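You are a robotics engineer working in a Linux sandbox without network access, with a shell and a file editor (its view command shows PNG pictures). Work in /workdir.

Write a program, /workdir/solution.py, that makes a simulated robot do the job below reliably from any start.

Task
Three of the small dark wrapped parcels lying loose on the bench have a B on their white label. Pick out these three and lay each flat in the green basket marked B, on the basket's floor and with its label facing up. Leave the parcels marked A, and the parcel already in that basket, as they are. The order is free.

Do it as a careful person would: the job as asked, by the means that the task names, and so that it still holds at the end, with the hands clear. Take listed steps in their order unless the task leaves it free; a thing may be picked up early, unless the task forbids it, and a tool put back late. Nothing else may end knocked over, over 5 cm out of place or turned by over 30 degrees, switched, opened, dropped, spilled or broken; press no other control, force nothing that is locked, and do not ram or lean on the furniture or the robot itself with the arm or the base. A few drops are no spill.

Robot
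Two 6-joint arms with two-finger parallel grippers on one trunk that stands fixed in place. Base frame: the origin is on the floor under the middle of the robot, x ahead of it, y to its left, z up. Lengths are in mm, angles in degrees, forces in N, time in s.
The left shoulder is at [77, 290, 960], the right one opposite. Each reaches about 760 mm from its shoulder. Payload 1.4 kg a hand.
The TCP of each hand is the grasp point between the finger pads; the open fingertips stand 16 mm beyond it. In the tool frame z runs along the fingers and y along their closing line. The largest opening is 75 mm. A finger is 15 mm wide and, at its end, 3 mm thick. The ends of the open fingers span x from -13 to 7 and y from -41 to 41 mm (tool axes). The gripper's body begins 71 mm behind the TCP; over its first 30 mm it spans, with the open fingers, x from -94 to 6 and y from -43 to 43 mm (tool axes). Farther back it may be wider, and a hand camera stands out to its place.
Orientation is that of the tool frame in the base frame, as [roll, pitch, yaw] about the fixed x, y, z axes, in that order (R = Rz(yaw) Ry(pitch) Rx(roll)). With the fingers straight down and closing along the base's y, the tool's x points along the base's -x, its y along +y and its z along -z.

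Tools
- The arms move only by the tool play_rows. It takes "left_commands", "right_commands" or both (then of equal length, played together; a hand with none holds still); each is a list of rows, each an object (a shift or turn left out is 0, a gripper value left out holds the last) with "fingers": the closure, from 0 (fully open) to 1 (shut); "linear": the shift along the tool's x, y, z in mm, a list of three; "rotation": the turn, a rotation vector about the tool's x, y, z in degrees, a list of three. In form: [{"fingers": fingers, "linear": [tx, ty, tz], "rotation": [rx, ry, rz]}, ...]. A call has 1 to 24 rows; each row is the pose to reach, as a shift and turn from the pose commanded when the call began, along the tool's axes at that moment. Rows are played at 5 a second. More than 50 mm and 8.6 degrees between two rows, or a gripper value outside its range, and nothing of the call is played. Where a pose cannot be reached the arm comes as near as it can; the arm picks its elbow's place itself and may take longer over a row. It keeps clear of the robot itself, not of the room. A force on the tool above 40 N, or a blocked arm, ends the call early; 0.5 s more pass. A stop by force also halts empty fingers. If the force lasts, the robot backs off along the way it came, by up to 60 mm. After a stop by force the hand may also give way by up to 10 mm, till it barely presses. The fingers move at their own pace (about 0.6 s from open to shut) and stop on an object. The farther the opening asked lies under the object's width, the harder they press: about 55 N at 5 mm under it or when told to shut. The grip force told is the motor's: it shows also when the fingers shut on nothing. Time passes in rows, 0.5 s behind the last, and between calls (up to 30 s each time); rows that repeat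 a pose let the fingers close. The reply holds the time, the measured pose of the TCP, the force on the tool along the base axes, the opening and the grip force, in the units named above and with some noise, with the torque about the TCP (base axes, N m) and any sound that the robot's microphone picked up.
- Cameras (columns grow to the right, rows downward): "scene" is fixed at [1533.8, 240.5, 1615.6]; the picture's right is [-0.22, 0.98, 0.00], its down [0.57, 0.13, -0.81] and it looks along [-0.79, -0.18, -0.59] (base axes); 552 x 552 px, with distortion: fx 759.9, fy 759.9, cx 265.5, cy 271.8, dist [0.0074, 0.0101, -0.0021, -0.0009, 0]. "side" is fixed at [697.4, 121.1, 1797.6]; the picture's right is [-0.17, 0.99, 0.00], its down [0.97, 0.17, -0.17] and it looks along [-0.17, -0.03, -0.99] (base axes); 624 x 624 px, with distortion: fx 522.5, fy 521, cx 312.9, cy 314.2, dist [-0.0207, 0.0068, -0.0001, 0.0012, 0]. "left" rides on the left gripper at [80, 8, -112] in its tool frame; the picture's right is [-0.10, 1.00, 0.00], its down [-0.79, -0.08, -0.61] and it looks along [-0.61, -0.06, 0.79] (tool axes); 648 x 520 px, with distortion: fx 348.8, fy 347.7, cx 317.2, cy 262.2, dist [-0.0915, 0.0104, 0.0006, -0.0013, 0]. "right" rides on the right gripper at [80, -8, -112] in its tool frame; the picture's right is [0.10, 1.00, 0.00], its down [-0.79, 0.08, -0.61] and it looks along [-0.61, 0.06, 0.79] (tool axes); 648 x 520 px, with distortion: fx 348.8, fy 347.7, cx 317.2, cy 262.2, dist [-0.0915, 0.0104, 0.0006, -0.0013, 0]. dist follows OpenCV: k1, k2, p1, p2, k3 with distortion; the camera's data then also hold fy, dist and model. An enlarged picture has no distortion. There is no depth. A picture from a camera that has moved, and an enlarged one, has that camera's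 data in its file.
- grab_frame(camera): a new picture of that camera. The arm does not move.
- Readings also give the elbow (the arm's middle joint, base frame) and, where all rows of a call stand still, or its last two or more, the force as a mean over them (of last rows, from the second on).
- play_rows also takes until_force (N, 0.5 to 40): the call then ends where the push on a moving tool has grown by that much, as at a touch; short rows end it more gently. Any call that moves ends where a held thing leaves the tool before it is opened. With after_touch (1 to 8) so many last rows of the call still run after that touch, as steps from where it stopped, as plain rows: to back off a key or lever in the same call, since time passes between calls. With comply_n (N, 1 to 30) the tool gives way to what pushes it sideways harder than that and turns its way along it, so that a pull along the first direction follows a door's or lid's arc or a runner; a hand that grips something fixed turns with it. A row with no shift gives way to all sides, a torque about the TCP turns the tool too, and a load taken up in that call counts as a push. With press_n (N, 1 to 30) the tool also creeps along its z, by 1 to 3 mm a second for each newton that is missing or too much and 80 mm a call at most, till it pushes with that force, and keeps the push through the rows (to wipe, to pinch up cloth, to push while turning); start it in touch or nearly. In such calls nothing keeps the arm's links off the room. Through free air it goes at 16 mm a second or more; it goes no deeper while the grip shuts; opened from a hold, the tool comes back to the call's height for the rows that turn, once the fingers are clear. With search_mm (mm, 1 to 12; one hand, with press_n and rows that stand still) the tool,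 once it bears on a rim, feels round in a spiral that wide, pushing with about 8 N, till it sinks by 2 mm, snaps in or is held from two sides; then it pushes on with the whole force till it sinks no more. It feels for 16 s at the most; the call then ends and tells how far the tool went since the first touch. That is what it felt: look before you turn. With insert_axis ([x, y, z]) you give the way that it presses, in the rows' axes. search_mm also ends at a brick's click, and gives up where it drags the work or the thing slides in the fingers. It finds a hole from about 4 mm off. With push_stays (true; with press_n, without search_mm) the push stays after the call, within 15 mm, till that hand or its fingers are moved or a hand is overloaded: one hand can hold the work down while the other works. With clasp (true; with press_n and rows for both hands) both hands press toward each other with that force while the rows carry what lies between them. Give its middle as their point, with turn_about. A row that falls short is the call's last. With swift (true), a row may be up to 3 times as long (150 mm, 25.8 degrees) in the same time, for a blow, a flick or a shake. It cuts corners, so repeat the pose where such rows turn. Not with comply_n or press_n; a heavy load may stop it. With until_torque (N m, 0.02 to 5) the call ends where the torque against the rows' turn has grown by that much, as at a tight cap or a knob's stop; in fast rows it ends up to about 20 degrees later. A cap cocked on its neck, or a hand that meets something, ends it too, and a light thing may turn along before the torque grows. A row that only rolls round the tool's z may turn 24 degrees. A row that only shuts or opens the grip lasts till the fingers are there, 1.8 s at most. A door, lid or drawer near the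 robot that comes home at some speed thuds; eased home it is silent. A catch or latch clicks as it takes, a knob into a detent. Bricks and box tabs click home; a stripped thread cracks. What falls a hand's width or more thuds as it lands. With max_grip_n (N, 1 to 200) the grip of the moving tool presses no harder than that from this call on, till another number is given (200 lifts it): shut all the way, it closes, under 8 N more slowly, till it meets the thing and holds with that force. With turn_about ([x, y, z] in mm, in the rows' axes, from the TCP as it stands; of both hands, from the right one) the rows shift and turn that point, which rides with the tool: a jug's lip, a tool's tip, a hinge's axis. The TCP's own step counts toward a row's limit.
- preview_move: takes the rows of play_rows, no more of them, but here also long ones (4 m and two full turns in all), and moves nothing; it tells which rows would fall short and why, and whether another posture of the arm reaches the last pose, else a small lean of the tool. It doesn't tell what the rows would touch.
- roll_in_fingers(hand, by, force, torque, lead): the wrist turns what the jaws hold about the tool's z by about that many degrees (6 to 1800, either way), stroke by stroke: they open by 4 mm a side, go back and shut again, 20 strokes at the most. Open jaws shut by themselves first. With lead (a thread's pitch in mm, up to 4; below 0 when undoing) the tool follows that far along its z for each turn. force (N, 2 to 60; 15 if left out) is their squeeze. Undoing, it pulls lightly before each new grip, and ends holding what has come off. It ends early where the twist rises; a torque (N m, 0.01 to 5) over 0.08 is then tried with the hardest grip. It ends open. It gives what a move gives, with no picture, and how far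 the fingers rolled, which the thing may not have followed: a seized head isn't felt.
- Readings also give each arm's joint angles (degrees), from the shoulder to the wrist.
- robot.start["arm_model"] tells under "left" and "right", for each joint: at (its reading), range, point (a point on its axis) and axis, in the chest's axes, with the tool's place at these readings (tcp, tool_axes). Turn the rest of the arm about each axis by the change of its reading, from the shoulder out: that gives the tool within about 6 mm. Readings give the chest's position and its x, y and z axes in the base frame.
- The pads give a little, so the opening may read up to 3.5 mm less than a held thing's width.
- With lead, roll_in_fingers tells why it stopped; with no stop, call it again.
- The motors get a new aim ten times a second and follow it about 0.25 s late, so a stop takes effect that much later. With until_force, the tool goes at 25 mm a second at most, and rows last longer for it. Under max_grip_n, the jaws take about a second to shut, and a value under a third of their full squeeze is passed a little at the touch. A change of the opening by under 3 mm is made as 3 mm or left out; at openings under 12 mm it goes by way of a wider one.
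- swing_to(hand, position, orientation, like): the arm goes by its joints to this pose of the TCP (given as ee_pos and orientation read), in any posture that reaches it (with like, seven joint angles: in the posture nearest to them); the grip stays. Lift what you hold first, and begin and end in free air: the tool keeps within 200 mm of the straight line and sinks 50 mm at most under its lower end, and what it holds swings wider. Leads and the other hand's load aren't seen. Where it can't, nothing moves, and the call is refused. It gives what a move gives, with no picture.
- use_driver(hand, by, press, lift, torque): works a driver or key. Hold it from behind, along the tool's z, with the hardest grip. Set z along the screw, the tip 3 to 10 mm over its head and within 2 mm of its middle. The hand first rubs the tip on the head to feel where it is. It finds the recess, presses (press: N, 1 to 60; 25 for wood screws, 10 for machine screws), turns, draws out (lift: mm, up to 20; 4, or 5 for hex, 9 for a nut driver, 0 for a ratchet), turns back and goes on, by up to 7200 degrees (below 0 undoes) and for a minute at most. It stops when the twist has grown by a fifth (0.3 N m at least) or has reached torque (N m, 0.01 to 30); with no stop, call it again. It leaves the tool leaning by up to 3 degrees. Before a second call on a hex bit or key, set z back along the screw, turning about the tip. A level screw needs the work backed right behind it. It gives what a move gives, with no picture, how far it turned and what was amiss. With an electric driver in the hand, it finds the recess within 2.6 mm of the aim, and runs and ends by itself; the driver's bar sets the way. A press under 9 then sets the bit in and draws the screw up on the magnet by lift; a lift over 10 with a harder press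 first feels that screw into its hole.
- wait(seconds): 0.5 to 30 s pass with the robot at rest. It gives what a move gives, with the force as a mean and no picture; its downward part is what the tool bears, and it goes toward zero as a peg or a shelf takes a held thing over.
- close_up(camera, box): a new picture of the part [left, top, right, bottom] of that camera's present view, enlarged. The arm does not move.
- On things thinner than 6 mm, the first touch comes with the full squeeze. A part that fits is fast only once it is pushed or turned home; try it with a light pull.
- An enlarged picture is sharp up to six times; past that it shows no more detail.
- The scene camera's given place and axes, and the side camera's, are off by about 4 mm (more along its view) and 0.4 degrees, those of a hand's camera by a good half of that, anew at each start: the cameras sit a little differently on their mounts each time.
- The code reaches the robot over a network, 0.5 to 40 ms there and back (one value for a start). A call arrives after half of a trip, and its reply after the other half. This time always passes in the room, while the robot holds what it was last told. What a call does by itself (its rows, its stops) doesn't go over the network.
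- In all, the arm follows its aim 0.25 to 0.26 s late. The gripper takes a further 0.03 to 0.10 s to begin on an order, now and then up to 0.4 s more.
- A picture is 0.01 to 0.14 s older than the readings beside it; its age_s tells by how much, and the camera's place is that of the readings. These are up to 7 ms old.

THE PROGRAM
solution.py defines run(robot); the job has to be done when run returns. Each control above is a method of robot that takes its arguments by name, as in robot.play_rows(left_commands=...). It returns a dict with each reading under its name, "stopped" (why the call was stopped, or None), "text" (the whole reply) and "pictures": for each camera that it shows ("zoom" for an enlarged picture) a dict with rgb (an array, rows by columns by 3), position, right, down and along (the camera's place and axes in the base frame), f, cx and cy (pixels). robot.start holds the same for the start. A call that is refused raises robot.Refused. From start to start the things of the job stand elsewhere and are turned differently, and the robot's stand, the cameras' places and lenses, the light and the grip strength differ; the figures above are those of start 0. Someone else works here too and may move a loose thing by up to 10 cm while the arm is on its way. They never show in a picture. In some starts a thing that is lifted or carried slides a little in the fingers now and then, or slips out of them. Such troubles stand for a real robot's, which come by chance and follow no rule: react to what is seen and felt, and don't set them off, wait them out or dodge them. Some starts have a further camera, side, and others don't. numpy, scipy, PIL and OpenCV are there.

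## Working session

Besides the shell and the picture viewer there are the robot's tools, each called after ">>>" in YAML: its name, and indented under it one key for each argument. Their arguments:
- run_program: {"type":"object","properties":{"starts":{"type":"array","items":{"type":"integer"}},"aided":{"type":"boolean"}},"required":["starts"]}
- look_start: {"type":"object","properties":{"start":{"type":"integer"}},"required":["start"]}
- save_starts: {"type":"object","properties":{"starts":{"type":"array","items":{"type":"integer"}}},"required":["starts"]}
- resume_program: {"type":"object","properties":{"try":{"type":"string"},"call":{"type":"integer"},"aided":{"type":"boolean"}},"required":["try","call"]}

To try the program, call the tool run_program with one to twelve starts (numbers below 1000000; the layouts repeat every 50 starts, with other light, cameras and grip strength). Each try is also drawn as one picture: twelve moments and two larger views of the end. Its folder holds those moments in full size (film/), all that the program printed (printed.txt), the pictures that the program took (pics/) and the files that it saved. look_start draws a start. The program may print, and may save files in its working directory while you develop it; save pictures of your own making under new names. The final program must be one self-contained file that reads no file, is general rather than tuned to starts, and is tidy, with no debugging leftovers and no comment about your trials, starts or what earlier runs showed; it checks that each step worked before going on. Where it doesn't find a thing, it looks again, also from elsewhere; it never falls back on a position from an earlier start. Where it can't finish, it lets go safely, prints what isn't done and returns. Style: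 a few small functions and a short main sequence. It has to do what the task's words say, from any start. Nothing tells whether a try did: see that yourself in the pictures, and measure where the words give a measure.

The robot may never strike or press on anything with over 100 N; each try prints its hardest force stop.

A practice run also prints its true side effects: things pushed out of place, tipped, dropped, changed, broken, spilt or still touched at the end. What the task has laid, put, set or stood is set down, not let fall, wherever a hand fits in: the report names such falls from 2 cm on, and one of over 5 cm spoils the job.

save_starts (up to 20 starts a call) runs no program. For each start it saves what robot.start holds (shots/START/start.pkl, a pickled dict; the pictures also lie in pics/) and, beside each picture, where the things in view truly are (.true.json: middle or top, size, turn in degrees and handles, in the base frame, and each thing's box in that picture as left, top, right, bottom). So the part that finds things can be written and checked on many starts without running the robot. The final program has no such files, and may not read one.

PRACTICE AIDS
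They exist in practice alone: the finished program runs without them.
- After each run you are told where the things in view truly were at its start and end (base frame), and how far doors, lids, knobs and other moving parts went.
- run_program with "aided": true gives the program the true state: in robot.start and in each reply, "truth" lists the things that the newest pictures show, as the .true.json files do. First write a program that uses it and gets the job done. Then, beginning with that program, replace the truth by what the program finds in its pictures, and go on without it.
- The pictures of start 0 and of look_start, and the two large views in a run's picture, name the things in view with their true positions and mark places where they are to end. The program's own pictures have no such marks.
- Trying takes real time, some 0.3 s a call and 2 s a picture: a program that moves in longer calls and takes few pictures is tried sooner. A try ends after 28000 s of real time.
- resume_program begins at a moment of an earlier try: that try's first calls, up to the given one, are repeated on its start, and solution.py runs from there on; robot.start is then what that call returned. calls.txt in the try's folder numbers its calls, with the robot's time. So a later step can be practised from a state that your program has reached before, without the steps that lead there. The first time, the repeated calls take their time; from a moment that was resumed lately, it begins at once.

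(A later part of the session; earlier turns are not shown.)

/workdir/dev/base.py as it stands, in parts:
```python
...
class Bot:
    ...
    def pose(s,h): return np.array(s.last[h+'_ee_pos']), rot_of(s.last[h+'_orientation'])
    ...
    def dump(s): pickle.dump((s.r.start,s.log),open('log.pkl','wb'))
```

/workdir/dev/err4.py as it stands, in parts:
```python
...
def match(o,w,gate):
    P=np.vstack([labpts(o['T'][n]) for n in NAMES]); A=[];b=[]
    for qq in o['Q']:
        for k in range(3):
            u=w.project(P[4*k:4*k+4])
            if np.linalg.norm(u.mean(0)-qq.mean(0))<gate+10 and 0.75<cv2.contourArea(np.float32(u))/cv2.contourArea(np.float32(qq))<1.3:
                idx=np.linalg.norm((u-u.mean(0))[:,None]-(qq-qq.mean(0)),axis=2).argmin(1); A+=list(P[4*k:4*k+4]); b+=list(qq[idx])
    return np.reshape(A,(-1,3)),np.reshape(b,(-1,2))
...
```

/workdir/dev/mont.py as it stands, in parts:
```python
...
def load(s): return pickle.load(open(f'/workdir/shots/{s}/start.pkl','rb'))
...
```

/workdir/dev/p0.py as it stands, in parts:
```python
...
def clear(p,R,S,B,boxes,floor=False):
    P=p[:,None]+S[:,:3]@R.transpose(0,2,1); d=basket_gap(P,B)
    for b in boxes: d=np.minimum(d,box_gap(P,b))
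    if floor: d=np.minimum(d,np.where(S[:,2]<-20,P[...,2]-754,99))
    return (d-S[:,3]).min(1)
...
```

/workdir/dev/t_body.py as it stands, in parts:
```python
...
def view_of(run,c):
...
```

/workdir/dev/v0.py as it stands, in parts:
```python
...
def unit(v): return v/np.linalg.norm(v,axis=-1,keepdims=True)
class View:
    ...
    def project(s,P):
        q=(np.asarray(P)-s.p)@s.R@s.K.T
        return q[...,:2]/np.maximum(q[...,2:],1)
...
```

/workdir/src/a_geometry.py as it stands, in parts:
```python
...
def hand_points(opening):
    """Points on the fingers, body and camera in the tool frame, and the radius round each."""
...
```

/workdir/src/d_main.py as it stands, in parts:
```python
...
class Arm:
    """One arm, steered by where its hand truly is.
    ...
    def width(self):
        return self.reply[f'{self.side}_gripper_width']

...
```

```bash
cd /workdir && cat src/d_main.py
```

```text
# ---------------------------------------------------------------- the arms

class Arm:
    """One arm, steered by where its hand truly is.

    The joints read several degrees off. Their errors, and a shift of the whole arm, are estimated
    from the basket's outline in every picture of the hand's camera.
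    """
    DOUBT = np.array([1.5, 3, 3, 4, 3, 3, 8, 8, 4])
    DRIFT = np.array([0.3] * 6 + [1.5] * 3)

    def __init__(self, robot, side):
        self.robot, self.side, self.reply = robot, side, robot.start
        self.error, self.cov = np.zeros(9), np.diag(self.DOUBT ** 2)
        self.calibrated, self.aim = False, self.reading()
        self.outward = np.sign(SHOULDER[side][1])
        self.origin = None      # the pose at which it took what it carries

    def reading(self):
        orientation = Rotation.from_euler('xyz', self.reply[f'{self.side}_orientation'], degrees=True)
        return np.array(self.reply[f'{self.side}_ee_pos']), orientation.as_matrix()

    def width(self):
        return self.reply[f'{self.side}_gripper_width']

    def holding(self):
        return self.width() > 15 and self.reply[f'{self.side}_finger_force'] > 4

    def pose(self, error=None):
        error = self.error if error is None else error
        p, R = pose_of(self.side, joints_of(self.side, *self.reading()) + error[:6])
        return p + error[6:], R

    def joints(self, p, R):
        """What the joints read at a true pose."""
        return joints_of(self.side, p - self.error[6:], R) - self.error[:6]

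    def slack(self, p, R):
        """How far the joints, true and read, are from their limits at the poses."""
        read = self.joints(p, R)
        both = np.stack([read, read + self.error[:6]])
        return np.minimum(both - JOINT_RANGE[0], JOINT_RANGE[1] - both).min((0, -1))

    def play(self, rows, **options):
        self.reply = self.robot.play_rows(**{f'{self.side}_commands': rows}, **options)
        if self.reply['stopped']:
            self.aim = self.reading()
            lost = self.origin and not self.holding()
            raise Setback('the parcel slipped out' if lost else f'the {self.side} hand was stopped')

    def follow(self, way, step):
        """Move along way(0..1), a curve of read poses that starts at the last aim."""
        p, R = way(np.linspace(0, 1, 50))
        turns = np.linalg.norm(turn_vector(R[1:] @ inverse(R[:-1])), axis=1)
        count = int(49 * max(distance(p[1:], p[:-1]).max() / step, turns.max() / 7)) + 1
        p, R = way(np.arange(1, count + 1) / count)
        for first in range(0, count, 24):
            (p0, R0), poses = self.aim, list(zip(p, R))[first:first + 24]
            self.aim = poses[-1]
            self.play([{'linear': ((point - p0) @ R0).tolist(),
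                        'rotation': turn_vector(R0.T @ axes).tolist()} for point, axes in poses])

    def move(self, pose, step=7):
        """Aim straight at a true pose. The joints are soft, so the hand rests on what it meets."""
        start, goal = self.aim, pose_of(self.side, self.joints(*pose))
        self.follow(lambda fraction: between(start, goal, fraction[:, None]), step)

    def settle(self, pose):
        """Move to a pose in free air, and make up for what the joints lag behind."""
        self.move(pose, 15)
        for _ in range(2):
            if 2 < distance(self.reading()[0], self.aim[0]) < 20:
                self.aim = self.reading()
                self.move(pose)

    def rise(self):
        p, R = self.pose()
        if p[2] < CARRY - 20:
            self.move(over(self, (p, R), 40))
            self.move(above(self, p, R), 20)

    def travel(self, pose):
        """Go to a pose at or above carrying height, turning each joint the short way."""
        def way(fraction):
            p, R = pose_of(self.side, start + fraction[:, None] * (goal - start))
            return np.c_[p[:, :2], np.maximum(p[:, 2], np.interp(fraction, (0, 1), heights))], R

        self.rise()
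        self.aim = self.reading()
        start, goal = joints_of(self.side, *self.aim), self.joints(*pose)
        heights = self.aim[0][2], pose_of(self.side, goal)[0][2]
        self.follow(way, 35)

    def park(self):
        pose = SHOULDER[self.side] + (190, 180 * self.outward, 40), tool(30 * self.outward, 10)
        if distance(self.pose()[0], pose[0]) > 50:
            self.travel(pose)

    def fingers(self, opening):
        self.play([{'fingers': 1 - min(opening / OPENING, 1)}] * 3, max_grip_n=GRIP_FORCE)

    def height_over(self, pose):
        return self.pose()[0][2] - pose[0][2]

    def look(self, basket):
        """A picture from the hand, with the arm's errors brought up to date by it."""
        def placed(error):
            p, R = self.pose(error)
            return p + R @ mount, R @ axes, basket

        view = View(self.robot.grab_frame(camera=self.side)['pictures'][self.side])
        p, R = self.reading()
        mount, axes = (view.p - p) @ R, R.T @ view.R
        view.p, view.R, _ = placed(self.error)
        blobs = [blob for blob in green_blobs(view)
                 if np.mean(basket.holds(view.cast(blob, (RIM - 30) * UP), 90)) > 0.3]
        edge = green_edge(view, blobs) if blobs else ([], [])
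        if len(edge[0]) > 40:
            doubt = self.cov + np.diag(self.DRIFT ** 2)
            error, cov, agree = fit_outline(view, edge, placed, self.error, doubt)
            if agree > max(35, 0.35 * len(edge[0])):
                self.error, self.cov, self.calibrated = error, cov, True
        view.p, view.R, _ = placed(self.error)
        p, R = self.pose()
        view.fingers = np.split(p + hand_points(self.width())[0][:-6] @ R.T, 2)
        return view


# ---------------------------------------------------------------- the bench

class Bench:
    """What is known of the basket and the parcels."""

    def __init__(self, robot):
        self.robot = robot
        self.arms = [Arm(robot, side) for side in SHOULDER]
        self.camera_errors = {name: None for name in ('scene', 'side') if name in robot.start['pictures']}
        self.basket, self.parcels = None, []
        self.handled = []       # the parcels that have been in a hand, where they left it

    def of(self, *states):
        return [parcel for parcel in self.parcels if parcel.state in states]

    def near(self, parcel):
        return [other for other in self.parcels if other is not parcel and distance(other.p, parcel.p) < 300]

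    def arm_for(self, point):
        """The arm on the point's side of the basket."""
        return max(self.arms, key=lambda arm: arm.outward * (point[1] - self.basket.p[1]))

    def swap(self, old, *new):
        self.parcels = [other for other in self.parcels if other is not old] + list(new)

    def note(self, view):
        """Enter the parcels of a view; returns those marked B that are to be moved, or have been."""
        seen = []
        for quad, corners in labels_on_wrappers(view):
            old = next((parcel for parcel in self.parcels
                        if distance(view.cast(quad, parcel.p).mean(0), parcel.p) < 30), None)
            if old in self.of('resident', 'settled'):
                continue
            middle = corners.mean(0)
            inside = self.basket.holds(middle)
            letter = 'B' if old in self.of('released') else read_letter(view, quad)
            if letter != 'B':
                if not inside and (letter == 'A' or not (old or self.handled)):
                    R = spin(2, bearing(corners[1] - corners[0]))
                    self.swap(old, Parcel(middle + 12 * UP, R, (100, 70, 47), None, 'other', letter))
            elif inside and not (old or self.handled):
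                size, label = RESIDENT_FORMAT
                found = fit_label(view, quad, size, label, (FLOOR + size[2] - 1) * UP, UP, 1, 0.01)[0]
                self.parcels.append(replace(found, state='resident'))
            else:
                seen += self.note_wanted(view, quad, old, inside)
        return seen

    def note_wanted(self, view, quad, old, inside):
        """Enter the parcel with this label in the place of the old entry; returns it in a list."""
        laid = old in self.of('released')
        pixels = cv2.contourArea(np.float32(quad)) * (view.p[2] < 1300)
        sure = laid or (old and old.label and old.pixels >= pixels)
        like = old if sure else self.handled[-1] if inside and self.handled else None
        found = identify(view, quad, [(like.size, like.label)] if like else LOOSE_FORMATS,
                         FLOOR if inside else BENCH)
        if not found:
            return []
        found.pixels = old.pixels if sure else pixels * found.flat()
        if found.flat():
            found.R = spin(2, bearing(found.R[:, 0]))
        if laid:
            found.state = 'settled' if found.flat() else 'released'
        self.parcels = [other for other in self.parcels if other.state in ('resident', 'other')
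                        or found.gap(other.p[None] - 20 * UP) > 0]
        self.swap(old, found)
        return [found]

    def watch_basket(self, camera):
        """Find the basket with a fixed camera; returns the view, or None where it is not seen."""
        view = View(self.robot.grab_frame(camera=camera)['pictures'][camera])
        found = find_basket(view, self.basket, self.camera_errors[camera])
        if not found:
            return None
        old, (basket, self.camera_errors[camera]) = self.basket, found
        if not old or distance(basket.p, old.p) + 2 * abs(bearing(basket.R[:, 0] @ old.R)) > 7:
            self.basket = basket
            for parcel in self.of('resident', 'released', 'settled'):
                self.swap(parcel, parcel.carried(-old.p @ old.R, old.R.T).carried(basket.p, basket.R))
        return view

    def scan(self, camera):
        """Read the labels in the basket and on either side of it with a fixed camera."""
        view = self.watch_basket(camera)
        for sideways in (0, -300, 300):
            if view and not self.all_seen():
                middle = self.basket.p + (-20, sideways, BENCH + 30)
                half = 215 * view.K[0, 0] / ((middle - view.p) @ view.R[:, 2])
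                box = np.clip(view.project(middle) + [[-half], [half]], 0, view.grey.shape[::-1]).ravel()
                if min(box[2:] - box[:2]) > 40:
                    reply = self.robot.close_up(camera=camera, box=[int(edge) for edge in box])
                    zoom, error = View(reply['pictures']['zoom']), self.camera_errors[camera]
                    zoom.p, zoom.R = zoom.p + error[:3], turn(error[3:]) @ zoom.R
                    self.note(zoom)

    def peer(self, arm, point, back, height=CARRY + 40):
        """A view of a point from a hand that stands so far back from it."""
        for other in self.arms:
            if other is not arm:
                other.park()
        radial = unit((point - SHOULDER[arm.side]) * (1, 1, 0))
        p = (point - back * radial) * (1, 1, 0) + height * UP
        arm.travel(within_reach(arm, p, tool(bearing(radial)), most=52))
        if arm.width() < 45:
            arm.fingers(OPENING)
        return arm.look(self.basket)

    def ready_arm(self, point):
        """The arm that serves a point, with its errors measured."""
        arm = self.arm_for(point)
        for back in (210, 160, 260):
            if not arm.calibrated:
                self.peer(arm, self.basket.p, back)
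        if not arm.calibrated:
            raise Setback(f'the {arm.side} hand does not see the basket')
        return arm

    def inspect(self, parcel):
        """The parcel as a hand sees it from close by; it is forgotten if it is no longer there."""
        arm, seen = self.ready_arm(parcel.p), None
        for back in (90, 20, 140):
            if not (seen and seen.flat()):
                found = self.note(self.peer(arm, parcel.p, back, CARRY))
                seen = next((each for each in found if distance(each.p, parcel.p) < 35), seen)
        if not seen:
            self.parcels = [other for other in self.parcels if distance(other.p, parcel.p) > 20]
            raise Setback('a parcel is not where it was')
        return seen

    def all_found(self):
        return len(self.of('loose', 'settled')) >= WANTED

    def all_seen(self):
        return self.all_found() and self.of('resident') and not self.of('released')

    def survey(self):
        """Look for all parcels marked B: with the fixed cameras, then if need be with the hands."""
        for camera in self.camera_errors:
            if not self.all_seen():
                for arm in self.arms:
                    arm.park()
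                self.scan(camera)
        if not self.basket:
            raise Setback('the basket is not to be seen')
        for point in self.basket.p + SIGHTS:
            if not self.all_seen():
                self.note(self.peer(self.ready_arm(point), point, 120))
        for parcel in self.of('released'):
            if not parcel.flat():
                parcel.state = 'loose'
        if self.all_found():
            self.parcels = self.of('resident', 'settled', 'loose', 'other')
        for parcel in self.of('loose'):
            if parcel.pixels < CLOSE and parcel in self.parcels:
                self.inspect(parcel).pixels += CLOSE

    def find_tumbled(self):
        """A parcel that has been in a hand, if one is missing and lies with no label on top."""
        def spot(near, back, height=CARRY):
            view = self.peer(self.ready_arm(near.p), near.p, back, height)
            self.note(view)
            return None if self.all_found() else find_body(view, near, self.basket, self.parcels)

        if not self.handled:
            return None
        sizes = [parcel.size for parcel in self.of('loose', 'settled')]
        lost = min(reversed(self.handled), key=lambda parcel: sizes.count(parcel.size))
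        for shift in sorted(product((0, -80, 80, -160), (0, -150, 150), [0]), key=np.linalg.norm):
            point = lost.p + shift
            if point[0] > self.basket.p[0] - FRONT and not self.all_found():
                found = spot(replace(lost, p=point), 70, CARRY + 40)
                if found := found and (spot(found, 50) or spot(found, 130) or spot(found, 10)):
                    return found
        return None


# ---------------------------------------------------------------- the job

def job_for(bench, parcel):
    """The arm for a parcel, the parcel, and the grips that are worth trying."""
    arm = bench.arm_for(parcel.p)
    grasps = plan_grasps(arm, parcel, bench.basket, bench.near(parcel))
    least = min(grasp.cost for grasp in grasps)
    return arm, parcel, [grasp for grasp in grasps if grasp.cost < least + 3 and least < TIGHT]


def hover(bench, arm, parcel, pose, height):
    """Bring the hand so high over a pose at the parcel; returns the parcel as seen from there, or None."""
    arm.travel(above(arm, *pose))
    arm.settle(over(arm, pose, height))
    view = arm.look(bench.basket)
    return parcel if parcel.state == 'tumbled' else locate(view, parcel, (16, 16, 8, 3, 3, 10))


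def slide(bench, arm, parcel):
    """Draw a parcel that cannot be gripped where it lies to a better place."""
    (p, R), shift = plan_slide(arm, parcel, bench.basket, bench.near(parcel))
    arm.fingers(0)
    p = p + (hover(bench, arm, parcel, (p, R), 55) or parcel).p - parcel.p
    reach = (p - SHOULDER[arm.side]) * (1, 1, 0)
    press = SLIDE_PRESS * (reach @ reach) / 600 ** 2 * (UP + SPLAY * unit(reach))
    arm.settle(over(arm, (p, R), 20))
    arm.move((p, R))
    arm.move((p - press, R))
    if abs(arm.height_over((p, R))) > 10:
        raise Setback('the fingers did not come to rest on the parcel')
    arm.move((p + shift - press, R))
    arm.move((p + shift + 25 * UP, R))
    parcel.p = parcel.p + shift


def grip(arm, parcel, opening):
    """Shut the fingers on a parcel. If they feel the width of another format, that is its format."""
    arm.fingers(0)
    width, tumbled = arm.width(), parcel.state == 'tumbled'
    if abs(width - parcel.size[1]) > 5 and not (tumbled and abs(width - parcel.size[2]) < 5):
        for size, label in LOOSE_FORMATS:
            if abs(width - size[1]) < 3 and not tumbled:
                parcel.size, parcel.label, parcel.pixels = size, label, np.inf
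        arm.fingers(opening)
        raise Setback('the fingers did not shut to the width of the parcel')


def pick(bench, arm, parcel, grasp):
    """Grip the parcel and lift it; returns it as it lies in the hand."""
    arm.fingers(grasp.opening)
    seen = hover(bench, arm, parcel, grasp.pose, 0.7 * parcel.size[2] + 28)
    if not seen:
        raise Setback('the parcel is not under the hand')
    twist = spin(2, (bearing(seen.R[:, 0]) - bearing(parcel.R[:, 0]) + 90) % 180 - 90)
    pose = seen.p + twist @ (grasp.pose[0] - parcel.p), twist @ grasp.pose[1]
    arm.settle(over(arm, pose, 0.7 * parcel.size[2] + 15))
    for beyond in (2, 10):      # the joints may stick short of their aim
        if arm.height_over(pose) > 5:
            arm.move(over(arm, pose, -beyond))
    if arm.height_over(pose) > 8:
        raise Setback('the fingers did not get down beside the parcel')
    grip(arm, parcel, grasp.opening)
    bench.swap(parcel)
    bench.handled.append(parcel)
    arm.origin = pose
    held, clear = between_pads(seen, *arm.pose()), over(arm, arm.pose(), 40)
    top = plan_lift(arm, clear, held, bench.basket, bench.near(parcel))
    arm.move(clear)
    arm.move(top, 20)
    return held


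def between_pads(parcel, p, R):
    """The parcel in the tool frame, as the shut fingers of a hand at that pose centre and align it."""
    normal = parcel.R[:, 2] @ R
    return replace(parcel, p=(parcel.p - p) @ R * (1, 0, 1), R=spin(1, bearing(normal[[2, 0]])))


def check_hold(bench, arm, held):
    """The held parcel as the hand's camera shows it now; it may have slid between the fingers."""
    view = arm.look(bench.basket)
    p, R = arm.pose()
    found = locate(view, held.carried(p, R), (20, 6, 15, 8, 20, 6))
    return between_pads(found, p, R) if found else held


def let_go(bench, arm):
    """Open the fingers. What lies in the basket may have been disturbed, and is to be seen anew."""
    arm.fingers(arm.width() + RELEASE)
    bench.handled[-1], arm.origin = replace(bench.handled[-1], p=arm.pose()[0]), None
    for parcel in bench.of('settled'):
        parcel.state = 'released'


def place(bench, arm, held, slot):
    """Lower the held parcel till it touches down at the slot, and let go; returns it as it then lies."""
    def still_held():
        if not arm.holding():
            raise Setback('the parcel slipped out')

    for _ in range(3):
        arm.travel(above(arm, *set_down(held, bench.basket, slot)[0]))
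        still_held()
        held = check_hold(bench, arm, held)
        pose, flat, _ = set_down(held, bench.basket, slot)
        for height in (110, 55):
            arm.settle(over(arm, pose, height))
        arm.move(over(arm, pose, -10))
        still_held()
        if arm.height_over(pose) < 10:
            let_go(bench, arm)
            return flat
    raise Setback('the parcel does not get all the way down')


def put_back(bench):
    """After a setback, set down what a hand still holds where it was taken from."""
    for arm in bench.arms:
        if arm.origin and arm.holding():
            arm.travel(above(arm, *arm.origin))
            arm.move(over(arm, arm.origin, -10))
        if arm.origin:
            let_go(bench, arm)


def turn_over(bench, parcel):
    """Let a parcel that lies on its label or its side topple onto another face, at a free spot.

    One that cannot be gripped for that where it lies is only taken there.
    """
    arm, things = bench.arm_for(parcel.p), bench.near(parcel)
    grasp, = plan_grasps(arm, parcel, bench.basket, things, FLIP[:1], parcel.size[0] / 2 - 17)
    if grasp.cost > 2 * TIGHT:
        grasp = min(plan_grasps(arm, parcel, bench.basket, things), key=lambda grasp: grasp.cost)
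    if grasp.cost > 2 * TIGHT:
        return slide(bench, arm, parcel)
    held = pick(bench, arm, parcel, grasp)
    if arm.width() < np.mean(parcel.size[1:]):
        attitude = grasp.lean, -TIP * arm.outward
    else:
        attitude = FLIP[1] if grasp.lean == FLIP[0] else grasp.lean, 0
    slot = plan_spot(arm, held, attitude, bench.basket, bench.parcels)
    if bench.basket.holds(parcel.p, 80):
        p, R = above(arm, *set_down(held, bench.basket, slot)[0])
        arm.travel((p + 60 * UP, R))
    place(bench, arm, held, slot)


def handle_next(bench):
    """Take one loose parcel a step on: into the basket or, first, to where it can be gripped."""
    jobs = [job_for(bench, parcel) for parcel in bench.of('loose')]
    jobs.sort(key=lambda job: (not bench.basket.holds(job[1].p), not job[2], -job[1].size[0]))
    arm, parcel, grasps = job_for(bench, bench.inspect(jobs[0][1]))
    if grasps:
        later = [(*job[:2], job[2] or [plain_grasp(job[1])]) for job in jobs[1:WANTED]]
        things = bench.of('resident', 'released', 'settled')
        grasp, slot, _ = plan_layout([(arm, parcel, grasps), *later], bench.basket, things)
        held = pick(bench, arm, parcel, grasp)
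        bench.parcels.append(place(bench, arm, held, slot))
    elif bench.basket.holds(parcel.p) and parcel.flat():
        parcel.state = 'settled'
    else:
        slide(bench, arm, parcel)


def step(bench):
    """Look round and do what is next; returns whether there was anything to do."""
    put_back(bench)
    bench.survey()
    if tumbled := bench.find_tumbled():
        turn_over(bench, tumbled)
    elif bench.of('loose'):
        handle_next(bench)
    else:
        return False
    return True


def run(robot):
    bench = Bench(robot)
    setbacks = Setback, robot.Refused, ValueError, cv2.error    # the last two: a fit that broke down
    for _ in range(ROUNDS):
        try:
            if not step(bench):
                break
        except setbacks as setback:
            print(f'Trying again: {setback}.')
    with suppress(*setbacks):
        put_back(bench)
        for arm in bench.arms:
            arm.park()
    missing = WANTED - len(bench.of('settled'))
    if missing > 0:
        print(f'Not done: {missing} of the parcels marked B not seen flat and label up in the basket.')
    else:
        print('All parcels marked B lie flat and label up in the basket.')
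```

```bash
cd /workdir && ls; ls dev; cat dev/mk.sh dev/lg.sh dev/tail.py dev/h5.py; ls -d */ | head -30
```

```text
dev
pics
runs
shots
solution.py
src
src_v1
src_v2
src_v3
src_v4
start0
view
an1.py
an2.py
an3.py
b5_.pkl
b5_lo=.33,hi=.5,glo=.18,ghi=.26.pkl
b7_.pkl
b7_gw=.5,darkw=.5.pkl
b7_gw=1,darkw=.3,inn=(-3,-6),out=(1,4),scale=.4.pkl
b7_gw=1,darkw=.5,th=.7,wmin=.2.pkl
b7_gw=1,darkw=.5.pkl
b7_gw=1.5,darkw=.5,drop=5,th=.65.pkl
b8_25.pkl
b8_70.pkl
base.py
basket_m.pkl
chk1.py
cmd.py
err.py
err2.py
err3.py
err4.py
err5.py
errs.pkl
feat.py
feat_1.pkl
fit5.pkl
h1.py
h2.py
h3.py
h4.py
h5.py
hook_flip.py
id_0.pkl
id_1.pkl
kin.py
lg.sh
mk.sh
mont.py
o1.txt
o2.txt
p0.py
p1.py
pv.py
s1.txt
s2.txt
set
side_0.pkl
side_1.pkl
slips.py
sol.py
stat.py
stat2.py
t_bas.py
t_bas2.py
t_body.py
t_body2.py
t_body3.py
t_body4.py
t_body5.py
t_body6.py
t_body7.py
t_body8.py
t_bset.py
t_feat.py
t_id.py
t_id2.py
t_let2.py
t_loc.py
t_look.py
t_mask.py
t_ord.py
t_plan.py
t_res.py
t_set.py
t_side.py
t_slide.py
t_spot.py
t_vis.py
t_why.py
tail.py
util.py
v0.py
v1.png
v2.png
#!/bin/bash
# mk.sh [debug [noside|side [hookfile]]] ; also writes dev/sol.py (clean copy for offline tests)
cd /workdir; cat src/a_geometry.py src/b_vision.py src/c_plan.py src/d_main.py > solution.py; cp solution.py dev/sol.py
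if [ "$1" = debug ]; then echo "NOSIDE = $([ "$2" = noside ] && echo True || echo False)" >> solution.py
 if [ -n "$3" ]; then (echo "HOOK = r'''"; cat $3; echo "'''") >> solution.py; fi
 cat dev/tail.py >> solution.py; fi
python -c "import solution" && wc -l dev/sol.py
#!/bin/bash
# lg.sh run-dir [width]: log without the move lines
grep -v '      \. ' $1/log.txt | sed -E 's/ +/ /g; s/ ba\[[^]]*\]y-?[0-9]+t[0-9]+//; s/\.0([],])/\1/g' | cut -c1-${2:-200}


# ================= debug
import pickle, time, traceback
np.set_printoptions(suppress=True, precision=1, linewidth=220)
_LOG, _TXT, _S = [], [], {}
def _say(*a): _TXT.append('%4d %5.0f ' % (len(_LOG), _S.get('time', 0)) + ' '.join(str(x) for x in a))
def _ang(R):
    y=R[:,1]; roll=np.degrees(np.arcsin(y[2])); yaw=bearing(y)-90; M=spin(0,-roll)@spin(2,-yaw)@R
    return np.array([(yaw+180)%360-180,np.degrees(np.arctan2(M[0,2],-M[2,2])),roll])
def _pp(p): return f'<{p.state} {p.size[0]} {p.p} y{bearing(p.R[:,0]):.0f} t{p.tilt():.0f}>'
def _truth():
    return ' '.join(f"{t['name'][:2]}{t['centre']}y{t['yaw']:.0f}t{t['tilt']}" for t in _S.get('truth', []) if t['name'][:4] in ('8 by', '9 by', '11 b', 'bask'))
class _Rec:
    def __init__(s, r):
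        s._r = r; s.start = r.start; s.Refused = r.Refused
        if NOSIDE: s.start = dict(r.start, pictures={k: v for k, v in r.start['pictures'].items() if k != 'side'})
    def __getattr__(s, n):
        def f(**k):
            r = getattr(s._r, n)(**k); _LOG.append((n, k, r))
            if 'time' in r: _S['time'] = r['time']
            if 'truth' in r: _S['truth'] = r['truth']
            if n == 'play_rows':
                h = 'left' if 'left_commands' in k else 'right'; rows = k[h + '_commands']
                _say('     .', h[0], len(rows), np.round(rows[-1].get('linear', rows[-1].get('fingers')), 1), k.get('until_force', ''), r[h + '_ee_pos'], 'F', r[h + '_ft_force'], 'w', r[h + '_gripper_width'], r[h + '_finger_force'], (r['stopped'] or '')[:110], [l for l in r['text'].split('\n') if 'sound' in l.lower() or 'short' in l] or '')
            return r
        return f
def _wrap(owner, name, show):
    g = globals(); f = getattr(owner, name) if owner else g[name]
    def w(*a, **k):
        pre = a[0].pose()[0] if name == 'look' else None
        t = time.time()
        try: r = f(*a, **k)
        except Setback as e: _say('!!', name, e, _truth()); raise
        _say(name, show(a, r) if pre is None else f'{a[0].side} d{a[0].pose()[0]-pre} err{a[0].error} agree {_S.pop("agree", None)}', f'[{time.time()-t:.0f}s]' if time.time() - t > 3 else '')
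        return r
    setattr(owner, name, w) if owner else g.__setitem__(name, w)
_fo = fit_outline
def fit_outline(*a):
    r = _fo(*a); _S['agree'] = (int(r[2]), len(a[1][0])); return r
_wrap(Arm, 'look', None)
_wrap(Bench, 'survey', lambda a, r: f'B{a[0].basket.p[:2]} ' + ' '.join(_pp(p) for p in a[0].parcels if p.state != 'other') + f' others {[tuple(p.p[:2].round().astype(int).tolist()) for p in a[0].of("other")]} | ' + _truth())
_wrap(Bench, 'note', lambda a, r: ' '.join(map(_pp, r)))
_wrap(None, 'plan_layout', lambda a, r: f'cost {r[2]:.1f} grasp {r[0].cost:.1f} {r[0].pose[0]} {_ang(r[0].pose[1])} open {r[0].opening} slot {r[1]}')
_wrap(None, 'plan_slide', lambda a, r: f'{r[0][0]} -> {r[0][0] + r[1]} {_ang(r[0][1])}')
_wrap(None, 'check_hold', lambda a, r: f'was {a[2].p} {bearing(a[2].R[[2,0],2]):.0f} now {r.p} {bearing(r.R[[2,0],2]):.0f}' + (' UNSEEN' if r is a[2] else ''))
_wrap(None, 'pick', lambda a, r: _truth())
_wrap(None, 'slide', lambda a, r: _truth())
_wrap(None, 'place', lambda a, r: f'{a[1].pose()[0]} {_pp(r)} ' + _truth())
_wrap(None, 'find_body', lambda a, r: _pp(r) if r else 'NONE')
_wrap(None, 'plan_lift', lambda a, r: f'{r[0] - a[1][0]} x {r[0][0] - a[3].p[0]:.0f}')
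_wrap(None, 'plan_spot', lambda a, r: f'{r}')
_wrap(None, 'turn_over', lambda a, r: _truth())
_wrap(None, 'locate', lambda a, r: _pp(r) if r else 'NONE')
_wrap(None, 'handle_next', lambda a, r: '')
_fl = fit_label
def fit_label(*a):
    r = _fl(*a); r[0].misfit = r[1]; return r
_pp0 = _pp
def _pp(p): return _pp0(p)[:-1] + (f' m{p.misfit:.1f}>' if hasattr(p, 'misfit') else '>')
try: exec(HOOK)
except NameError: pass
_run = run
def run(robot):
    rec = _Rec(robot)
    try: _run(rec)
    except KeyboardInterrupt: pass
    except Exception: _say(traceback.format_exc()); print(traceback.format_exc()[-600:])
    pickle.dump((rec.start, _LOG), open('log.pkl', 'wb')); open('log.txt', 'w').write('\n'.join(_TXT) + '\n')
# test harness: one parcel is tipped and let fall on purpose near where it was taken
_pk = pick
def pick(bench, arm, parcel, grasp):
    held = _pk(bench, arm, parcel, grasp)
    rng = np.random.default_rng(int(abs(bench.robot.start['right_ee_pos'][1] * 10) + abs(bench.robot.start['left_ee_pos'][0] * 1000)))
    _S['n'] = _S.get('n', 0) + 1
    if _S['n'] == 1 + rng.integers(3):
        p, R = arm.pose()
        for _ in range(200):
            q = p * (1, 1, 0) + (*rng.uniform(-50, 70, 1), arm.outward * rng.uniform(-20, 70), 905)
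            Q = turn(R[:, 2] * 0) @ turn(unit(np.cross(R[:, 1], UP)) * rng.choice([-1, 1]) * rng.uniform(50, 75)) @ R
            if arm.slack(q, Q) > 3 and not bench.basket.holds(q, 70) and q[0] > bench.basket.p[0] - 110: break
        else: q, Q = p, R
        arm.travel((q + 30 * UP, Q)); arm.move((q, Q), 20)
        arm.fingers(OPENING); arm.fingers(0)
        _say('DROP', _S['n'], q - bench.basket.p, _truth())
        raise Setback('the parcel slipped out')
    return held
ROUNDS = 14
dev/
pics/
runs/
shots/
src/
src_v1/
src_v2/
src_v3/
src_v4/
start0/
view/
```

```bash
cd /workdir && ls runs | tail -50; for s in 172 173 169; do ls -la runs/023*$s*/ | head; done; cat dev/pv.py dev/t_why.py dev/t_bset.py dev/t_body8.py
```

```text
019_start104
019_start105
019_start106
019_start107
019_start108
019_start109
019_start110
019_start111
020_start112
020_start113
020_start114
020_start115
020_start116
020_start117
020_start118
020_start119
020_start120
020_start121
020_start122
020_start158
021_start150
021_start151
021_start152
021_start153
021_start154
021_start155
021_start156
021_start157
021_start159
021_start160
022_start152
022_start157
022_start160
022_start161
022_start162
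022_start163
022_start164
022_start165
022_start167
022_start168
023_start167
023_start169
023_start170
023_start171
023_start172
023_start173
023_start174
023_start175
023_start176
023_start177
total 1108
drwxr-xr-x   2 agent agent   4096 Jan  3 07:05 .
drwxr-xr-x 122 agent agent   4096 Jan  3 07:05 ..
-rw-r--r--   1 agent agent  15369 Jan  1  1970 calls.txt
-rw-r--r--   1 agent agent 955754 Jan  1  1970 film.png
-rw-r--r--   1 agent agent  81255 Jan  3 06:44 log.txt
-rw-r--r--   1 agent agent    488 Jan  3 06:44 printed.txt
-rw-r--r--   1 agent agent  64632 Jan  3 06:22 solution.py
total 1024
drwxr-xr-x   2 agent agent   4096 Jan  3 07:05 .
drwxr-xr-x 122 agent agent   4096 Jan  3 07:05 ..
-rw-r--r--   1 agent agent   6505 Jan  1  1970 calls.txt
-rw-r--r--   1 agent agent 920134 Jan  1  1970 film.png
-rw-r--r--   1 agent agent  37944 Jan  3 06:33 log.txt
-rw-r--r--   1 agent agent    208 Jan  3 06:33 printed.txt
-rw-r--r--   1 agent agent  64632 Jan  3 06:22 solution.py
total 1088
drwxr-xr-x   2 agent agent   4096 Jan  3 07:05 .
drwxr-xr-x 122 agent agent   4096 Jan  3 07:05 ..
-rw-r--r--   1 agent agent  14901 Jan  1  1970 calls.txt
-rw-r--r--   1 agent agent 937947 Jan  1  1970 film.png
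-rw-r--r--   1 agent agent  80150 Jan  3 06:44 log.txt
-rw-r--r--   1 agent agent    468 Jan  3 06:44 printed.txt
-rw-r--r--   1 agent agent  64632 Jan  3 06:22 solution.py
# pv.py out cols run:call ... : montage of logged pictures with the labels found
import sys,pickle; sys.path.insert(0,'/workdir')
import numpy as np,cv2,sol as S
cache={}
def pic(run,call):
    if run not in cache: cache[run]=pickle.load(open(f'/workdir/runs/{run}/log.pkl','rb'))[1]
    r=cache[run][call-1][2]; return list(r['pictures'].values())[0]
if __name__=='__main__':
    cols=int(sys.argv[1]); crop=sys.argv[2]=='crop'; ims=[]
    for a in sys.argv[3:]:
        run,c=a.split(':'); p=pic(run,int(c)); v=S.View(p)
        im=p['rgb'] if 'dist' not in p else cv2.undistort(p['rgb'],v.K,np.array(p['dist'],float))
        im=(255*(im/255.)**0.7).astype(np.uint8).copy()
        for q in S.find_labels(v): cv2.polylines(im,[np.int32(q*8)],True,(255,0,0),1,cv2.LINE_AA,3)
        if crop: im=im[0:330,150:470].copy()
        else: im=cv2.resize(im,(520,int(520*im.shape[0]/im.shape[1])),interpolation=cv2.INTER_AREA)
        cv2.putText(im,a,(4,14),0,.45,(255,255,0),1); ims.append(im)
    H=max(i.shape[0] for i in ims); ims=[np.pad(i,((0,H-i.shape[0]),(0,0),(0,0))) for i in ims]
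    while len(ims)%cols: ims.append(0*ims[0])
    cv2.imwrite('/workdir/dev/v1.png',np.vstack([np.hstack(ims[i:i+cols]) for i in range(0,len(ims),cols)])[...,::-1])
# t_why.py run:call ... : why each label of a picture is or is not taken
import sys,pickle,re; sys.path.insert(0,'/workdir')
import numpy as np,cv2,sol as S
np.set_printoptions(suppress=True,precision=1,linewidth=200)
num=lambda s:np.array([float(x) for x in re.findall(r'-?\d+\.?\d*',s)])
cache={}
def load(run):
    if run not in cache: cache[run]=(pickle.load(open(f'/workdir/runs/{run}/log.pkl','rb'))[1],open(f'/workdir/runs/{run}/log.txt').read().split('\n'))
    return cache[run]
def view_of(run,call):
    L,T=load(run); name,p=list(L[call-1][2]['pictures'].items())[0]; v=S.View(p)
    if name in('left','right'):
        l=[l for l in T if re.match(rf' *{call} +\d+ look ',l)][0]; err=num(l.split('err')[1].split('agree')[0])
        rep=[r for n,k,r in L[:call] if name+'_ee_pos' in r][-1]
        class R: start=rep
        arm=S.Arm(R,name); arm.error=err; p0,R0=arm.reading(); m,ax=(v.p-p0)@R0,R0.T@v.R; p1,R1=arm.pose(); v.p,v.R=p1+R1@m,R1@ax
    return v
def scores(view,quad):
    out={}
    keep=dict(S.LETTERS)
    warp = cv2.getPerspectiveTransform(np.float32(quad), np.float32([(-4, 68), (106, 68), (106, -4), (-4, -4)]))
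    patch = cv2.warpPerspective(view.grey, warp, (102, 64))
    paper = cv2.morphologyEx(patch, cv2.MORPH_CLOSE, np.ones((11, 11), np.uint8))
    ink = cv2.resize(1 - patch / (paper + 1), None, fx=0.5, fy=0.5, interpolation=cv2.INTER_AREA)
    ink = cv2.GaussianBlur(np.pad(np.maximum(ink - np.median(ink), 0), 8), (0, 0), 0.8)
    return {l: round(float(max(cv2.matchTemplate(ink, t, cv2.TM_CCOEFF_NORMED).max() for t in ts)),2) for l, ts in S.LETTERS.items()},patch
if __name__=='__main__':
    P=[]
    for a in sys.argv[1:]:
        run,c=a.split(':'); v=view_of(run,int(c)); ok=[q.mean(0) for q,_ in S.labels_on_wrappers(v)]
        for q in S.find_labels(v):
            q,co=S.lay_out(v,q,785*S.UP); sides=np.linalg.norm(co-np.roll(co,1,0),axis=1)
            if sides.min()>15 and sides.max()<95 and co[0,0]<800:
                sc,patch=scores(v,q); on=any(np.allclose(q.mean(0),o) for o in ok)
                if on or sc['B']>.6:
                    fits=[S.fit_label(v,q,s,l,(753+s[2])*S.UP) for s,l in S.LOOSE_FORMATS]; P.append(patch)
                    print(a,co.mean(0),sides,'px',int(cv2.contourArea(np.float32(q))),'on' if on else 'OFF',sc,[(round(m,1),round(f.tilt())) for f,m in fits])
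    P+=[0*P[0]]*(-len(P)%8); cv2.imwrite('v2.png',cv2.resize(np.vstack([np.hstack(P[i:i+8]) for i in range(0,len(P),8)]),None,fx=1.6,fy=1.6))
# dataset for find_body: real tumbled parcels, and label-up ones with the label painted over
import sys,pickle,re,glob,os; sys.path.insert(0,'/workdir')
import numpy as np,cv2,sol as S,t_why as W
N={'8 by 4 by 2 cm boxed parcel':0,'9 by 6 by 3 cm bundled parcel':1,'11 by 5 by 4 cm bundled parcel':2}
rng=np.random.default_rng(0); out=[]
for run in sorted(glob.glob('../runs/0[012]*')):
    run=os.path.basename(run)
    if run<'009' or not os.path.exists(f'../runs/{run}/log.pkl'): continue
    W.cache.clear(); L,T=W.load(run)
    try: B=[W.num(l.split('B[')[1].split(']')[0]) for l in T if ' survey B' in l][0]
    except IndexError: continue
    calls=sorted({int(l.split()[0]) for l in T if re.match(r' *\d+ +\d+ (note|find_body) ',l)}); known={}; real=[]; syn=[]; Bt=None
    for i,(n,k,r) in enumerate(L):
        for t in r.get('truth',[]):
            if t['name']=='basket' and t['centre'][0]<700: Bt=np.array(t['centre'][:2])
        for t in r.get('truth',[]):
            if t['name'] in N and Bt is not None and t['centre'][0]<Bt[0]+135: known[N[t['name']]]=t
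        if i+1 not in calls or n!='grab_frame' or k['camera'] not in('left','right') or Bt is None: continue
        try: v=W.view_of(run,i+1)
        except Exception as e: continue
        off=np.r_[B-Bt,0]
        mk=lambda k,t:S.Parcel(np.array([*t['centre'][:2],t['foot_top_z'][1]])+off,S.spin(2,t['yaw']),*S.LOOSE_FORMATS[k])
        for kk,t in known.items():
            p=mk(kk,t); px=v.project(p.outline())
            if not any(t is x for x in r.get('truth',[])) or p.p[2]>815 or p.p[2]<760 or S.unit(v.p-p.p)[2]<0.62: continue
            u=v.project(p.p)
            if not(30<u[0]<618 and 15<u[1]<300): continue
            things=[mk(j,s) for j,s in known.items() if j!=kk]+[S.Parcel(np.r_[B+(85,36),802],S.spin(2,90),(131,71,48),state='resident')]
            g=v.grey.copy()
            if t['tilt']<20:
                qs=[q for q in S.find_labels(v) if np.linalg.norm(q.mean(0)-u)<25]
                if not qs or rng.random()>0.3: continue
                m=np.zeros(g.shape,np.uint8); cv2.fillConvexPoly(m,np.int32(qs[0].round()),1); m=cv2.dilate(m,np.ones((7,7),np.uint8))
                ring=cv2.dilate(m,np.ones((7,7),np.uint8))>m
                g[m>0]=np.percentile(g[ring],40)
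            w=S.View.__new__(S.View); w.__dict__=dict(v.__dict__,grey=np.uint8(g),green=np.float16(v.green))
            (syn if t['tilt']<20 else real).append(dict(run=run,call=i+1,view=w,lost=p,things=things,B=B,tilt=t['tilt'],k=kk))
    out+=[real[i] for i in rng.permutation(len(real))[:9]]+[syn[i] for i in rng.permutation(len(syn))[:3]]
    print(run,len(real),len(syn),end='; ',flush=True)
pickle.dump(out,open('bset.pkl','wb')); print(len(out),sum(d['tilt']>=20 for d in out))
# false matches in and round the A pile, with only the A labels of the same view known
import sys; sys.path.insert(0,'/workdir')
from t_body7 import *
rng=np.random.default_rng(2); excl=float(sys.argv[1]); R=[]; idx=[]
for i,d in enumerate(D):
    v=d['view']; v.grey=np.float32(v.grey); v.green=np.float32(v.green); B=d['B']
    c=np.r_[B+(130,-350),780]; u=v.project(c)
    if not(20<u[0]<630 and 0<u[1]<330) or unit(v.p-c)[2]<.5: R.append([0]*8); continue
    A=[Parcel(co.mean(0)+12*UP,spin(2,bearing(co[1]-co[0])),(100,70,47),state='A') for q,co in labels_on_wrappers(v) if read_letter(v,q)=='A']
    q,n=fb(v,Parcel(c,np.eye(3),*LOOSE_FORMATS[2]),d['things']+A+[d['lost']],B[0]-215,gw=1,darkw=.5,excl=excl)
    R.append((1,0,0,n,0,len(A),*(q.p[:2]-B)))
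R=np.array(R); pickle.dump(R,open(f'b8_{sys.argv[1]}.pkl','wb')); r=R[R[:,0]==1]
np.set_printoptions(suppress=True,precision=2,linewidth=200); print(excl,len(r)); print(r[np.argsort(-r[:,3])[:10]][:,[3,5,6,7]].T)
```

```bash
cd /workdir && dev/lg.sh runs/023*172* 230 | grep -v '^ *[0-9]* *[0-9]* look' | head -70
```

```text
 4 6 note <loose 109 [ 517.9 -223.6 790. ] y-161 t0 m2.3> 
 5 6 note <loose 109 [ 517.6 -223.7 789.9] y-161 t0 m2.9> 
 6 6 note <loose 86 [627.9 277.9 782. ] y-157 t0 m0.8> <loose 78 [360.5 200.3 769.4] y140 t0 m2.5> 
 10 11 note <loose 109 [ 518.5 -223.9 793.9] y20 t0 m1.0> 
 15 21 note <loose 86 [626.8 278.1 782.4] y23 t0 m0.7> 
 17 23 note <loose 78 [361.9 201.2 772.9] y141 t0 m1.8> 
 17 23 survey B[545. -28.6] <resident 131 [624.1 0.7 799.7] y89 t0> <loose 109 [ 518.5 -223.9 793.9] y20 t0 m1.0> <loose 86 [626.8 278.1 782.4] y23 t0 m0.7> <loose 78 [361.9 201.2 772.9] y141 t0 m1.8> others [(647, -464), (785, -2
 20 29 note <loose 109 [ 518.5 -223.6 794.1] y20 t0 m1.0> 
 20 29 plan_layout cost 3.3 grasp 1.2 [ 502.1 -229.9 779.7] [19.8 25. 10. ] open 75.0 slot [-69.4 -47.8 2.1 26. -3.4] [5s]
 26 38 locate <loose 109 [ 515.5 -227.5 793.7] y19 t1> 
 29 44 plan_lift [ 6.2 -17.2 100.9] x -38 
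 31 48 pick 8 [364, 210, 762]y141t0 9 [623, 286, 767]y-158t0 11[516, -230, 897]y-162t2 11[688, -375, 779]y-143t18 8 [792, -234, 761]y-56t0 [21s]
 33 50 locate <loose 109 [477.6 -57.8 936.8] y-1 t11> 
 33 50 check_hold was [-22.2 -0. -5.9] -154 now [-25.1 0. 2.9] -163 
 40 60 place [445.4 -77.2 786.4] <released 109 [476. -77. 796.] y3 t0> 8 [364, 210, 762]y141t0 9 [623, 286, 767]y-158t0 11[462, -71, 775]y-179t0 8 [792, -234, 761]y-56t0 11[688, -375, 779]y-143t18 [20s]
 40 60 handle_next [54s]
 45 67 note <settled 109 [466.3 -81.3 793.2] y-178 t0 m1.2> 
 45 67 survey B[545. -28.6] <resident 131 [624.1 0.7 799.7] y89 t0> <loose 86 [626.8 278.1 782.4] y23 t0 m0.7> <loose 78 [361.9 201.2 772.9] y141 t0 m1.8> <settled 109 [466.3 -81.3 793.2] y-178 t0 m1.2> others [(647, -464), (785, 
 47 71 note <loose 86 [626.7 279.2 783.2] y23 t0 m0.9> 
 47 71 plan_layout cost 1.7 grasp 0.6 [619.7 276.2 775.1] [22.9 25. 0. ] open 75.0 slot [ -7.5 39.8 -92.8 25. 13. ] [4s]
 53 80 locate <loose 86 [626.2 277.6 783.1] y23 t1> 
 58 87 plan_lift [ -0.9 2. 105. ] x 76 
 60 90 pick 8 [364, 210, 762]y141t0 9 [624, 280, 893]y-157t4 11[462, -71, 775]y-179t0 [25s]
 64 100 DROP 2 [105.7 344.6 905. ] 8 [364, 210, 762]y141t0 9 [825, 80, 767]y-176t173 11[462, -71, 775]y-179t0
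 64 100 !! handle_next the parcel slipped out 8 [364, 210, 762]y141t0 9 [825, 80, 767]y-176t173 11[462, -71, 775]y-179t0
 68 105 note <settled 109 [466.5 -81.1 793.4] y-178 t0 m1.0> 
 69 105 note 
 70 105 note <loose 78 [360.4 200.3 769.4] y140 t0 m2.5> 
 72 105 note 
 73 105 note 
 74 105 note <loose 78 [364.9 200.2 773.4] y-39 t0 m2.9> 
 77 112 note 
 80 120 note 
 83 129 note 
 86 139 note 
 89 147 note 
 92 155 note <loose 78 [359.4 196. 780.3] y140 t0 m3.6> 
 95 161 note <loose 78 [362.5 200.9 773. ] y141 t0 m2.0> 
 98 165 note 
 101 170 note 
 104 176 note 
 104 176 survey B[545. -28.6] <resident 131 [624.1 0.7 799.7] y89 t0> <settled 109 [466.5 -81.1 793.4] y-178 t0 m1.0> <loose 78 [362.5 200.9 773. ] y141 t0 m2.0> others [(785, -251), (643, -461), (716, -605)] | 8 [364, 210, 762]y1
 107 182 note 
 107 182 find_body <tumbled 86 [702.1 382.8 783. ] y-88 t0> 
 109 184 note 
 109 184 find_body NONE 
 111 186 note 
 111 186 find_body <tumbled 86 [703.1 384.6 783. ] y-89 t0> 
 111 186 plan_slide [703.4 387.6 796.7] -> [556.2 365.9 796.7] [102.1 5.4 -33.3] 
 124 213 slide 8 [364, 210, 762]y141t0 9 [825, 80, 767]y-176t173 11[462, -71, 775]y-179t0 [37s]
 124 213 turn_over 8 [364, 210, 762]y141t0 9 [825, 80, 767]y-176t173 11[462, -71, 775]y-179t0 [37s]
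 129 219 note 
 130 219 note 
 131 219 note <loose 78 [360.3 200.3 769.3] y140 t0 m2.5> 
 133 219 note 
 134 219 note 
 135 219 note <loose 78 [365. 199.7 775. ] y-39 t0 m5.0> 
 138 227 note 
 141 235 note 
 144 244 note 
 147 254 note 
 150 262 note 
 153 270 note <loose 78 [358.7 194.6 780.8] y140 t0 m3.7> 
 156 276 note <loose 78 [362.3 200.7 772.8] y141 t0 m2.2> 
 159 280 note 
 162 285 note 
 165 292 note 
 165 292 survey B[545. -28.6] <resident 131 [624.1 0.7 799.7] y89 t0> <settled 109 [466.5 -81.1 793.4] y-178 t0 m1.0> <loose 78 [362.3 200.7 772.8] y141 t0 m2.2> others [(785, -251), (643, -462), (716, -606)] | 8 [364, 210, 762]y1
 168 298 note 
 168 298 find_body NONE 
```

```bash
cd /workdir/dev && ./mk.sh >/dev/null; cat > t_cset.py <<'E'
# hand views (with the things that the program would know) for false-match tests of find_body
import sys,pickle,re,glob,os; sys.path.insert(0,'/workdir')
import numpy as np,cv2,sol as S,t_why as W
N={'8 by 4 by 2 cm boxed parcel':0,'9 by 6 by 3 cm bundled parcel':1,'11 by 5 by 4 cm bundled parcel':2}
os.makedirs('cset',exist_ok=True)
for run in sorted(glob.glob('../runs/0[012]*')):
    run=os.path.basename(run)
    if run<'009' or not os.path.exists(f'../runs/{run}/log.pkl'): continue
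    W.cache.clear()
    try: L,T=W.load(run)
    except Exception as e: print(run,e); continue
    try: B=[W.num(l.split('B[')[1].split(']')[0]) for l in T if ' survey B' in l][0]
    except IndexError: continue
    calls=sorted({int(l.split()[0]) for l in T if re.match(r' *\d+ +\d+ (note|find_body) ',l)}); known={}; out=[]; Bt=None
    for i,(n,k,r) in enumerate(L):
        for t in r.get('truth',[]):
            if t['name']=='basket' and t['centre'][0]<700: Bt=np.array(t['centre'][:2])
        for t in r.get('truth',[]):
            if t['name'] in N and Bt is not None and t['centre'][0]<Bt[0]+135: known[N[t['name']]]=t
        if i+1 not in calls or n!='grab_frame' or k['camera'] not in('left','right') or Bt is None: continue
        try: v=W.view_of(run,i+1)
        except Exception as e: continue
        name=k['camera']; pic=r['pictures'][name]
        l=[l for l in T if re.match(rf' *{i+1} +\d+ look ',l)][0]; err=W.num(l.split('err')[1].split('agree')[0])
        rep=[r for n,k,r in L[:i+1] if name+'_ee_pos' in r][-1]
        class R: start=rep
        arm=S.Arm(R,name); arm.error=err; p,Rm=arm.pose()
        fingers=np.split(p+S.hand_points(arm.width())[0][:-6]@Rm.T,2)
        out.append(dict(run=run,call=i+1,pic=dict(pic,rgb=cv2.imencode('.png',pic['rgb'])[1]),p=v.p,R=v.R,fingers=fingers,B=B,Bt=Bt,known=dict(known),truth=r.get('truth',[]),side=name))
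    pickle.dump(out,open(f'cset/{run}.pkl','wb')); print(run,len(out),end='; ',flush=True)
E
OMP_NUM_THREADS=1 python t_cset.py; du -sh cset; python - <<'E'
import json
t=json.load(open('/workdir/shots/0/pics/000_scene.true.json')) if 0 else None
import glob
f=sorted(glob.glob('/workdir/shots/*/pics/*scene*.true.json'))[0]; print(f)
d=json.load(open(f))
for t in (d if isinstance(d,list) else d['things']): print({k:v for k,v in t.items() if k in('name','centre','size','yaw','tilt')})
E
```

```text
009_start0 12; 009_start10 9; 009_start12 7; 009_start3 12; 009_start6 8; 009_start8 8; 009_start9 9; 010_start13 4; 010_start14 4; 010_start15 3; 011_start13 5; 011_start14 15; 012_start15 14; 012_start17 16; 012_start18 15; 014_start14 6; 014_start15 9; 014_start17 11; 014_start18 10; 014_start19 9; 014_start20 11; 014_start21 6; 014_start22 4; 014_start23 10; 014_start24 13; 015_start13 6; 015_start22 9; 015_start25 7; 015_start26 5; 015_start27 7; 015_start28 8; 015_start29 6; 015_start5 6; 015_start52 9; 015_start54 6; 015_start61 6; 015_start66 8; 016_start56 11; 019_start100 7; 019_start101 9; 019_start102 5; 019_start104 6; 019_start105 6; 019_start106 10; 019_start107 6; 019_start108 15; 019_start109 7; 019_start110 12; 019_start111 10; 020_start112 7; 020_start113 6; 020_start114 6; 020_start116 6; 020_start117 6; 020_start118 7; 020_start119 7; 020_start120 6; 020_start121 6; 020_start122 6; 020_start158 6; 021_start151 8; 021_start155 12; 022_start157 10; 022_start162 7; 023_start167 13; 023_start171 8; 023_start176 12; 239M	cset
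/workdir/shots/0/pics/000_scene.true.json
{'name': '8 by 4 by 2 cm boxed parcel', 'centre': [511.0, 343.0, 762.0], 'size': [78.0, 44.0, 23.0], 'yaw': 163.0, 'tilt': 0}
{'name': 'basket', 'centre': [640.0, -20.0, 800.0], 'size': [269.0, 342.0, 100.0], 'yaw': -90.0, 'tilt': 0}
{'name': '9 by 6 by 3 cm bundled parcel', 'centre': [696.0, 297.0, 767.0], 'size': [86.0, 57.0, 33.0], 'yaw': -115.0, 'tilt': 0}
{'name': '11 by 5 by 4 cm bundled parcel', 'centre': [480.0, -337.0, 771.0], 'size': [109.0, 50.0, 42.0], 'yaw': 144.0, 'tilt': 0}
```

```bash
cd /workdir/dev && cat > cs.py <<'E'
import sys,pickle,glob; sys.path.insert(0,'/workdir')
import numpy as np,cv2,sol as S
np.set_printoptions(suppress=True,precision=2,linewidth=200)
def items():
    for f in sorted(glob.glob('/workdir/dev/cset/*.pkl')): yield from pickle.load(open(f,'rb'))
def view(d):
    pic=dict(d['pic'],rgb=cv2.imdecode(d['pic']['rgb'],1)); v=S.View(pic); v.p,v.R,v.fingers=d['p'],d['R'],d['fingers']
    v.rgb=cv2.undistort(pic['rgb'],v.K,np.array(pic['dist'],float)); return v
def mont(ims,cols,name='v1.png'):
    H=max(i.shape[0] for i in ims);W=max(i.shape[1] for i in ims); ims=[np.pad(i,((0,H-i.shape[0]),(0,W-i.shape[1]),(0,0))) for i in ims]
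    while len(ims)%cols: ims.append(0*ims[0])
    cv2.imwrite('/workdir/dev/'+name,np.vstack([np.hstack(ims[i:i+cols]) for i in range(0,len(ims),cols)])[...,::-1])
E
cat > t_c1.py <<'E'
from cs import *
ims=[];last=None
for d in items():
    c=np.r_[d['B']+(165,410),780]
    if d['side']!='left' or d['run']==last: continue
    v=view(d); u=v.project(c)
    if 40<u[0]<600 and 25<u[1]<300 and S.unit(v.p-c)[2]>.5:
        last=d['run']; im=cv2.getRectSubPix(v.rgb,(200,150),tuple(map(float,u))); cv2.putText(im,d['run'][:3]+'_'+d['run'][9:]+':%d'%d['call'],(2,12),0,.4,(255,255,0)); ims.append(im)
print(len(ims)); mont(ims[:30],6)
E
OMP_NUM_THREADS=1 python t_c1.py
```

```text
41
```

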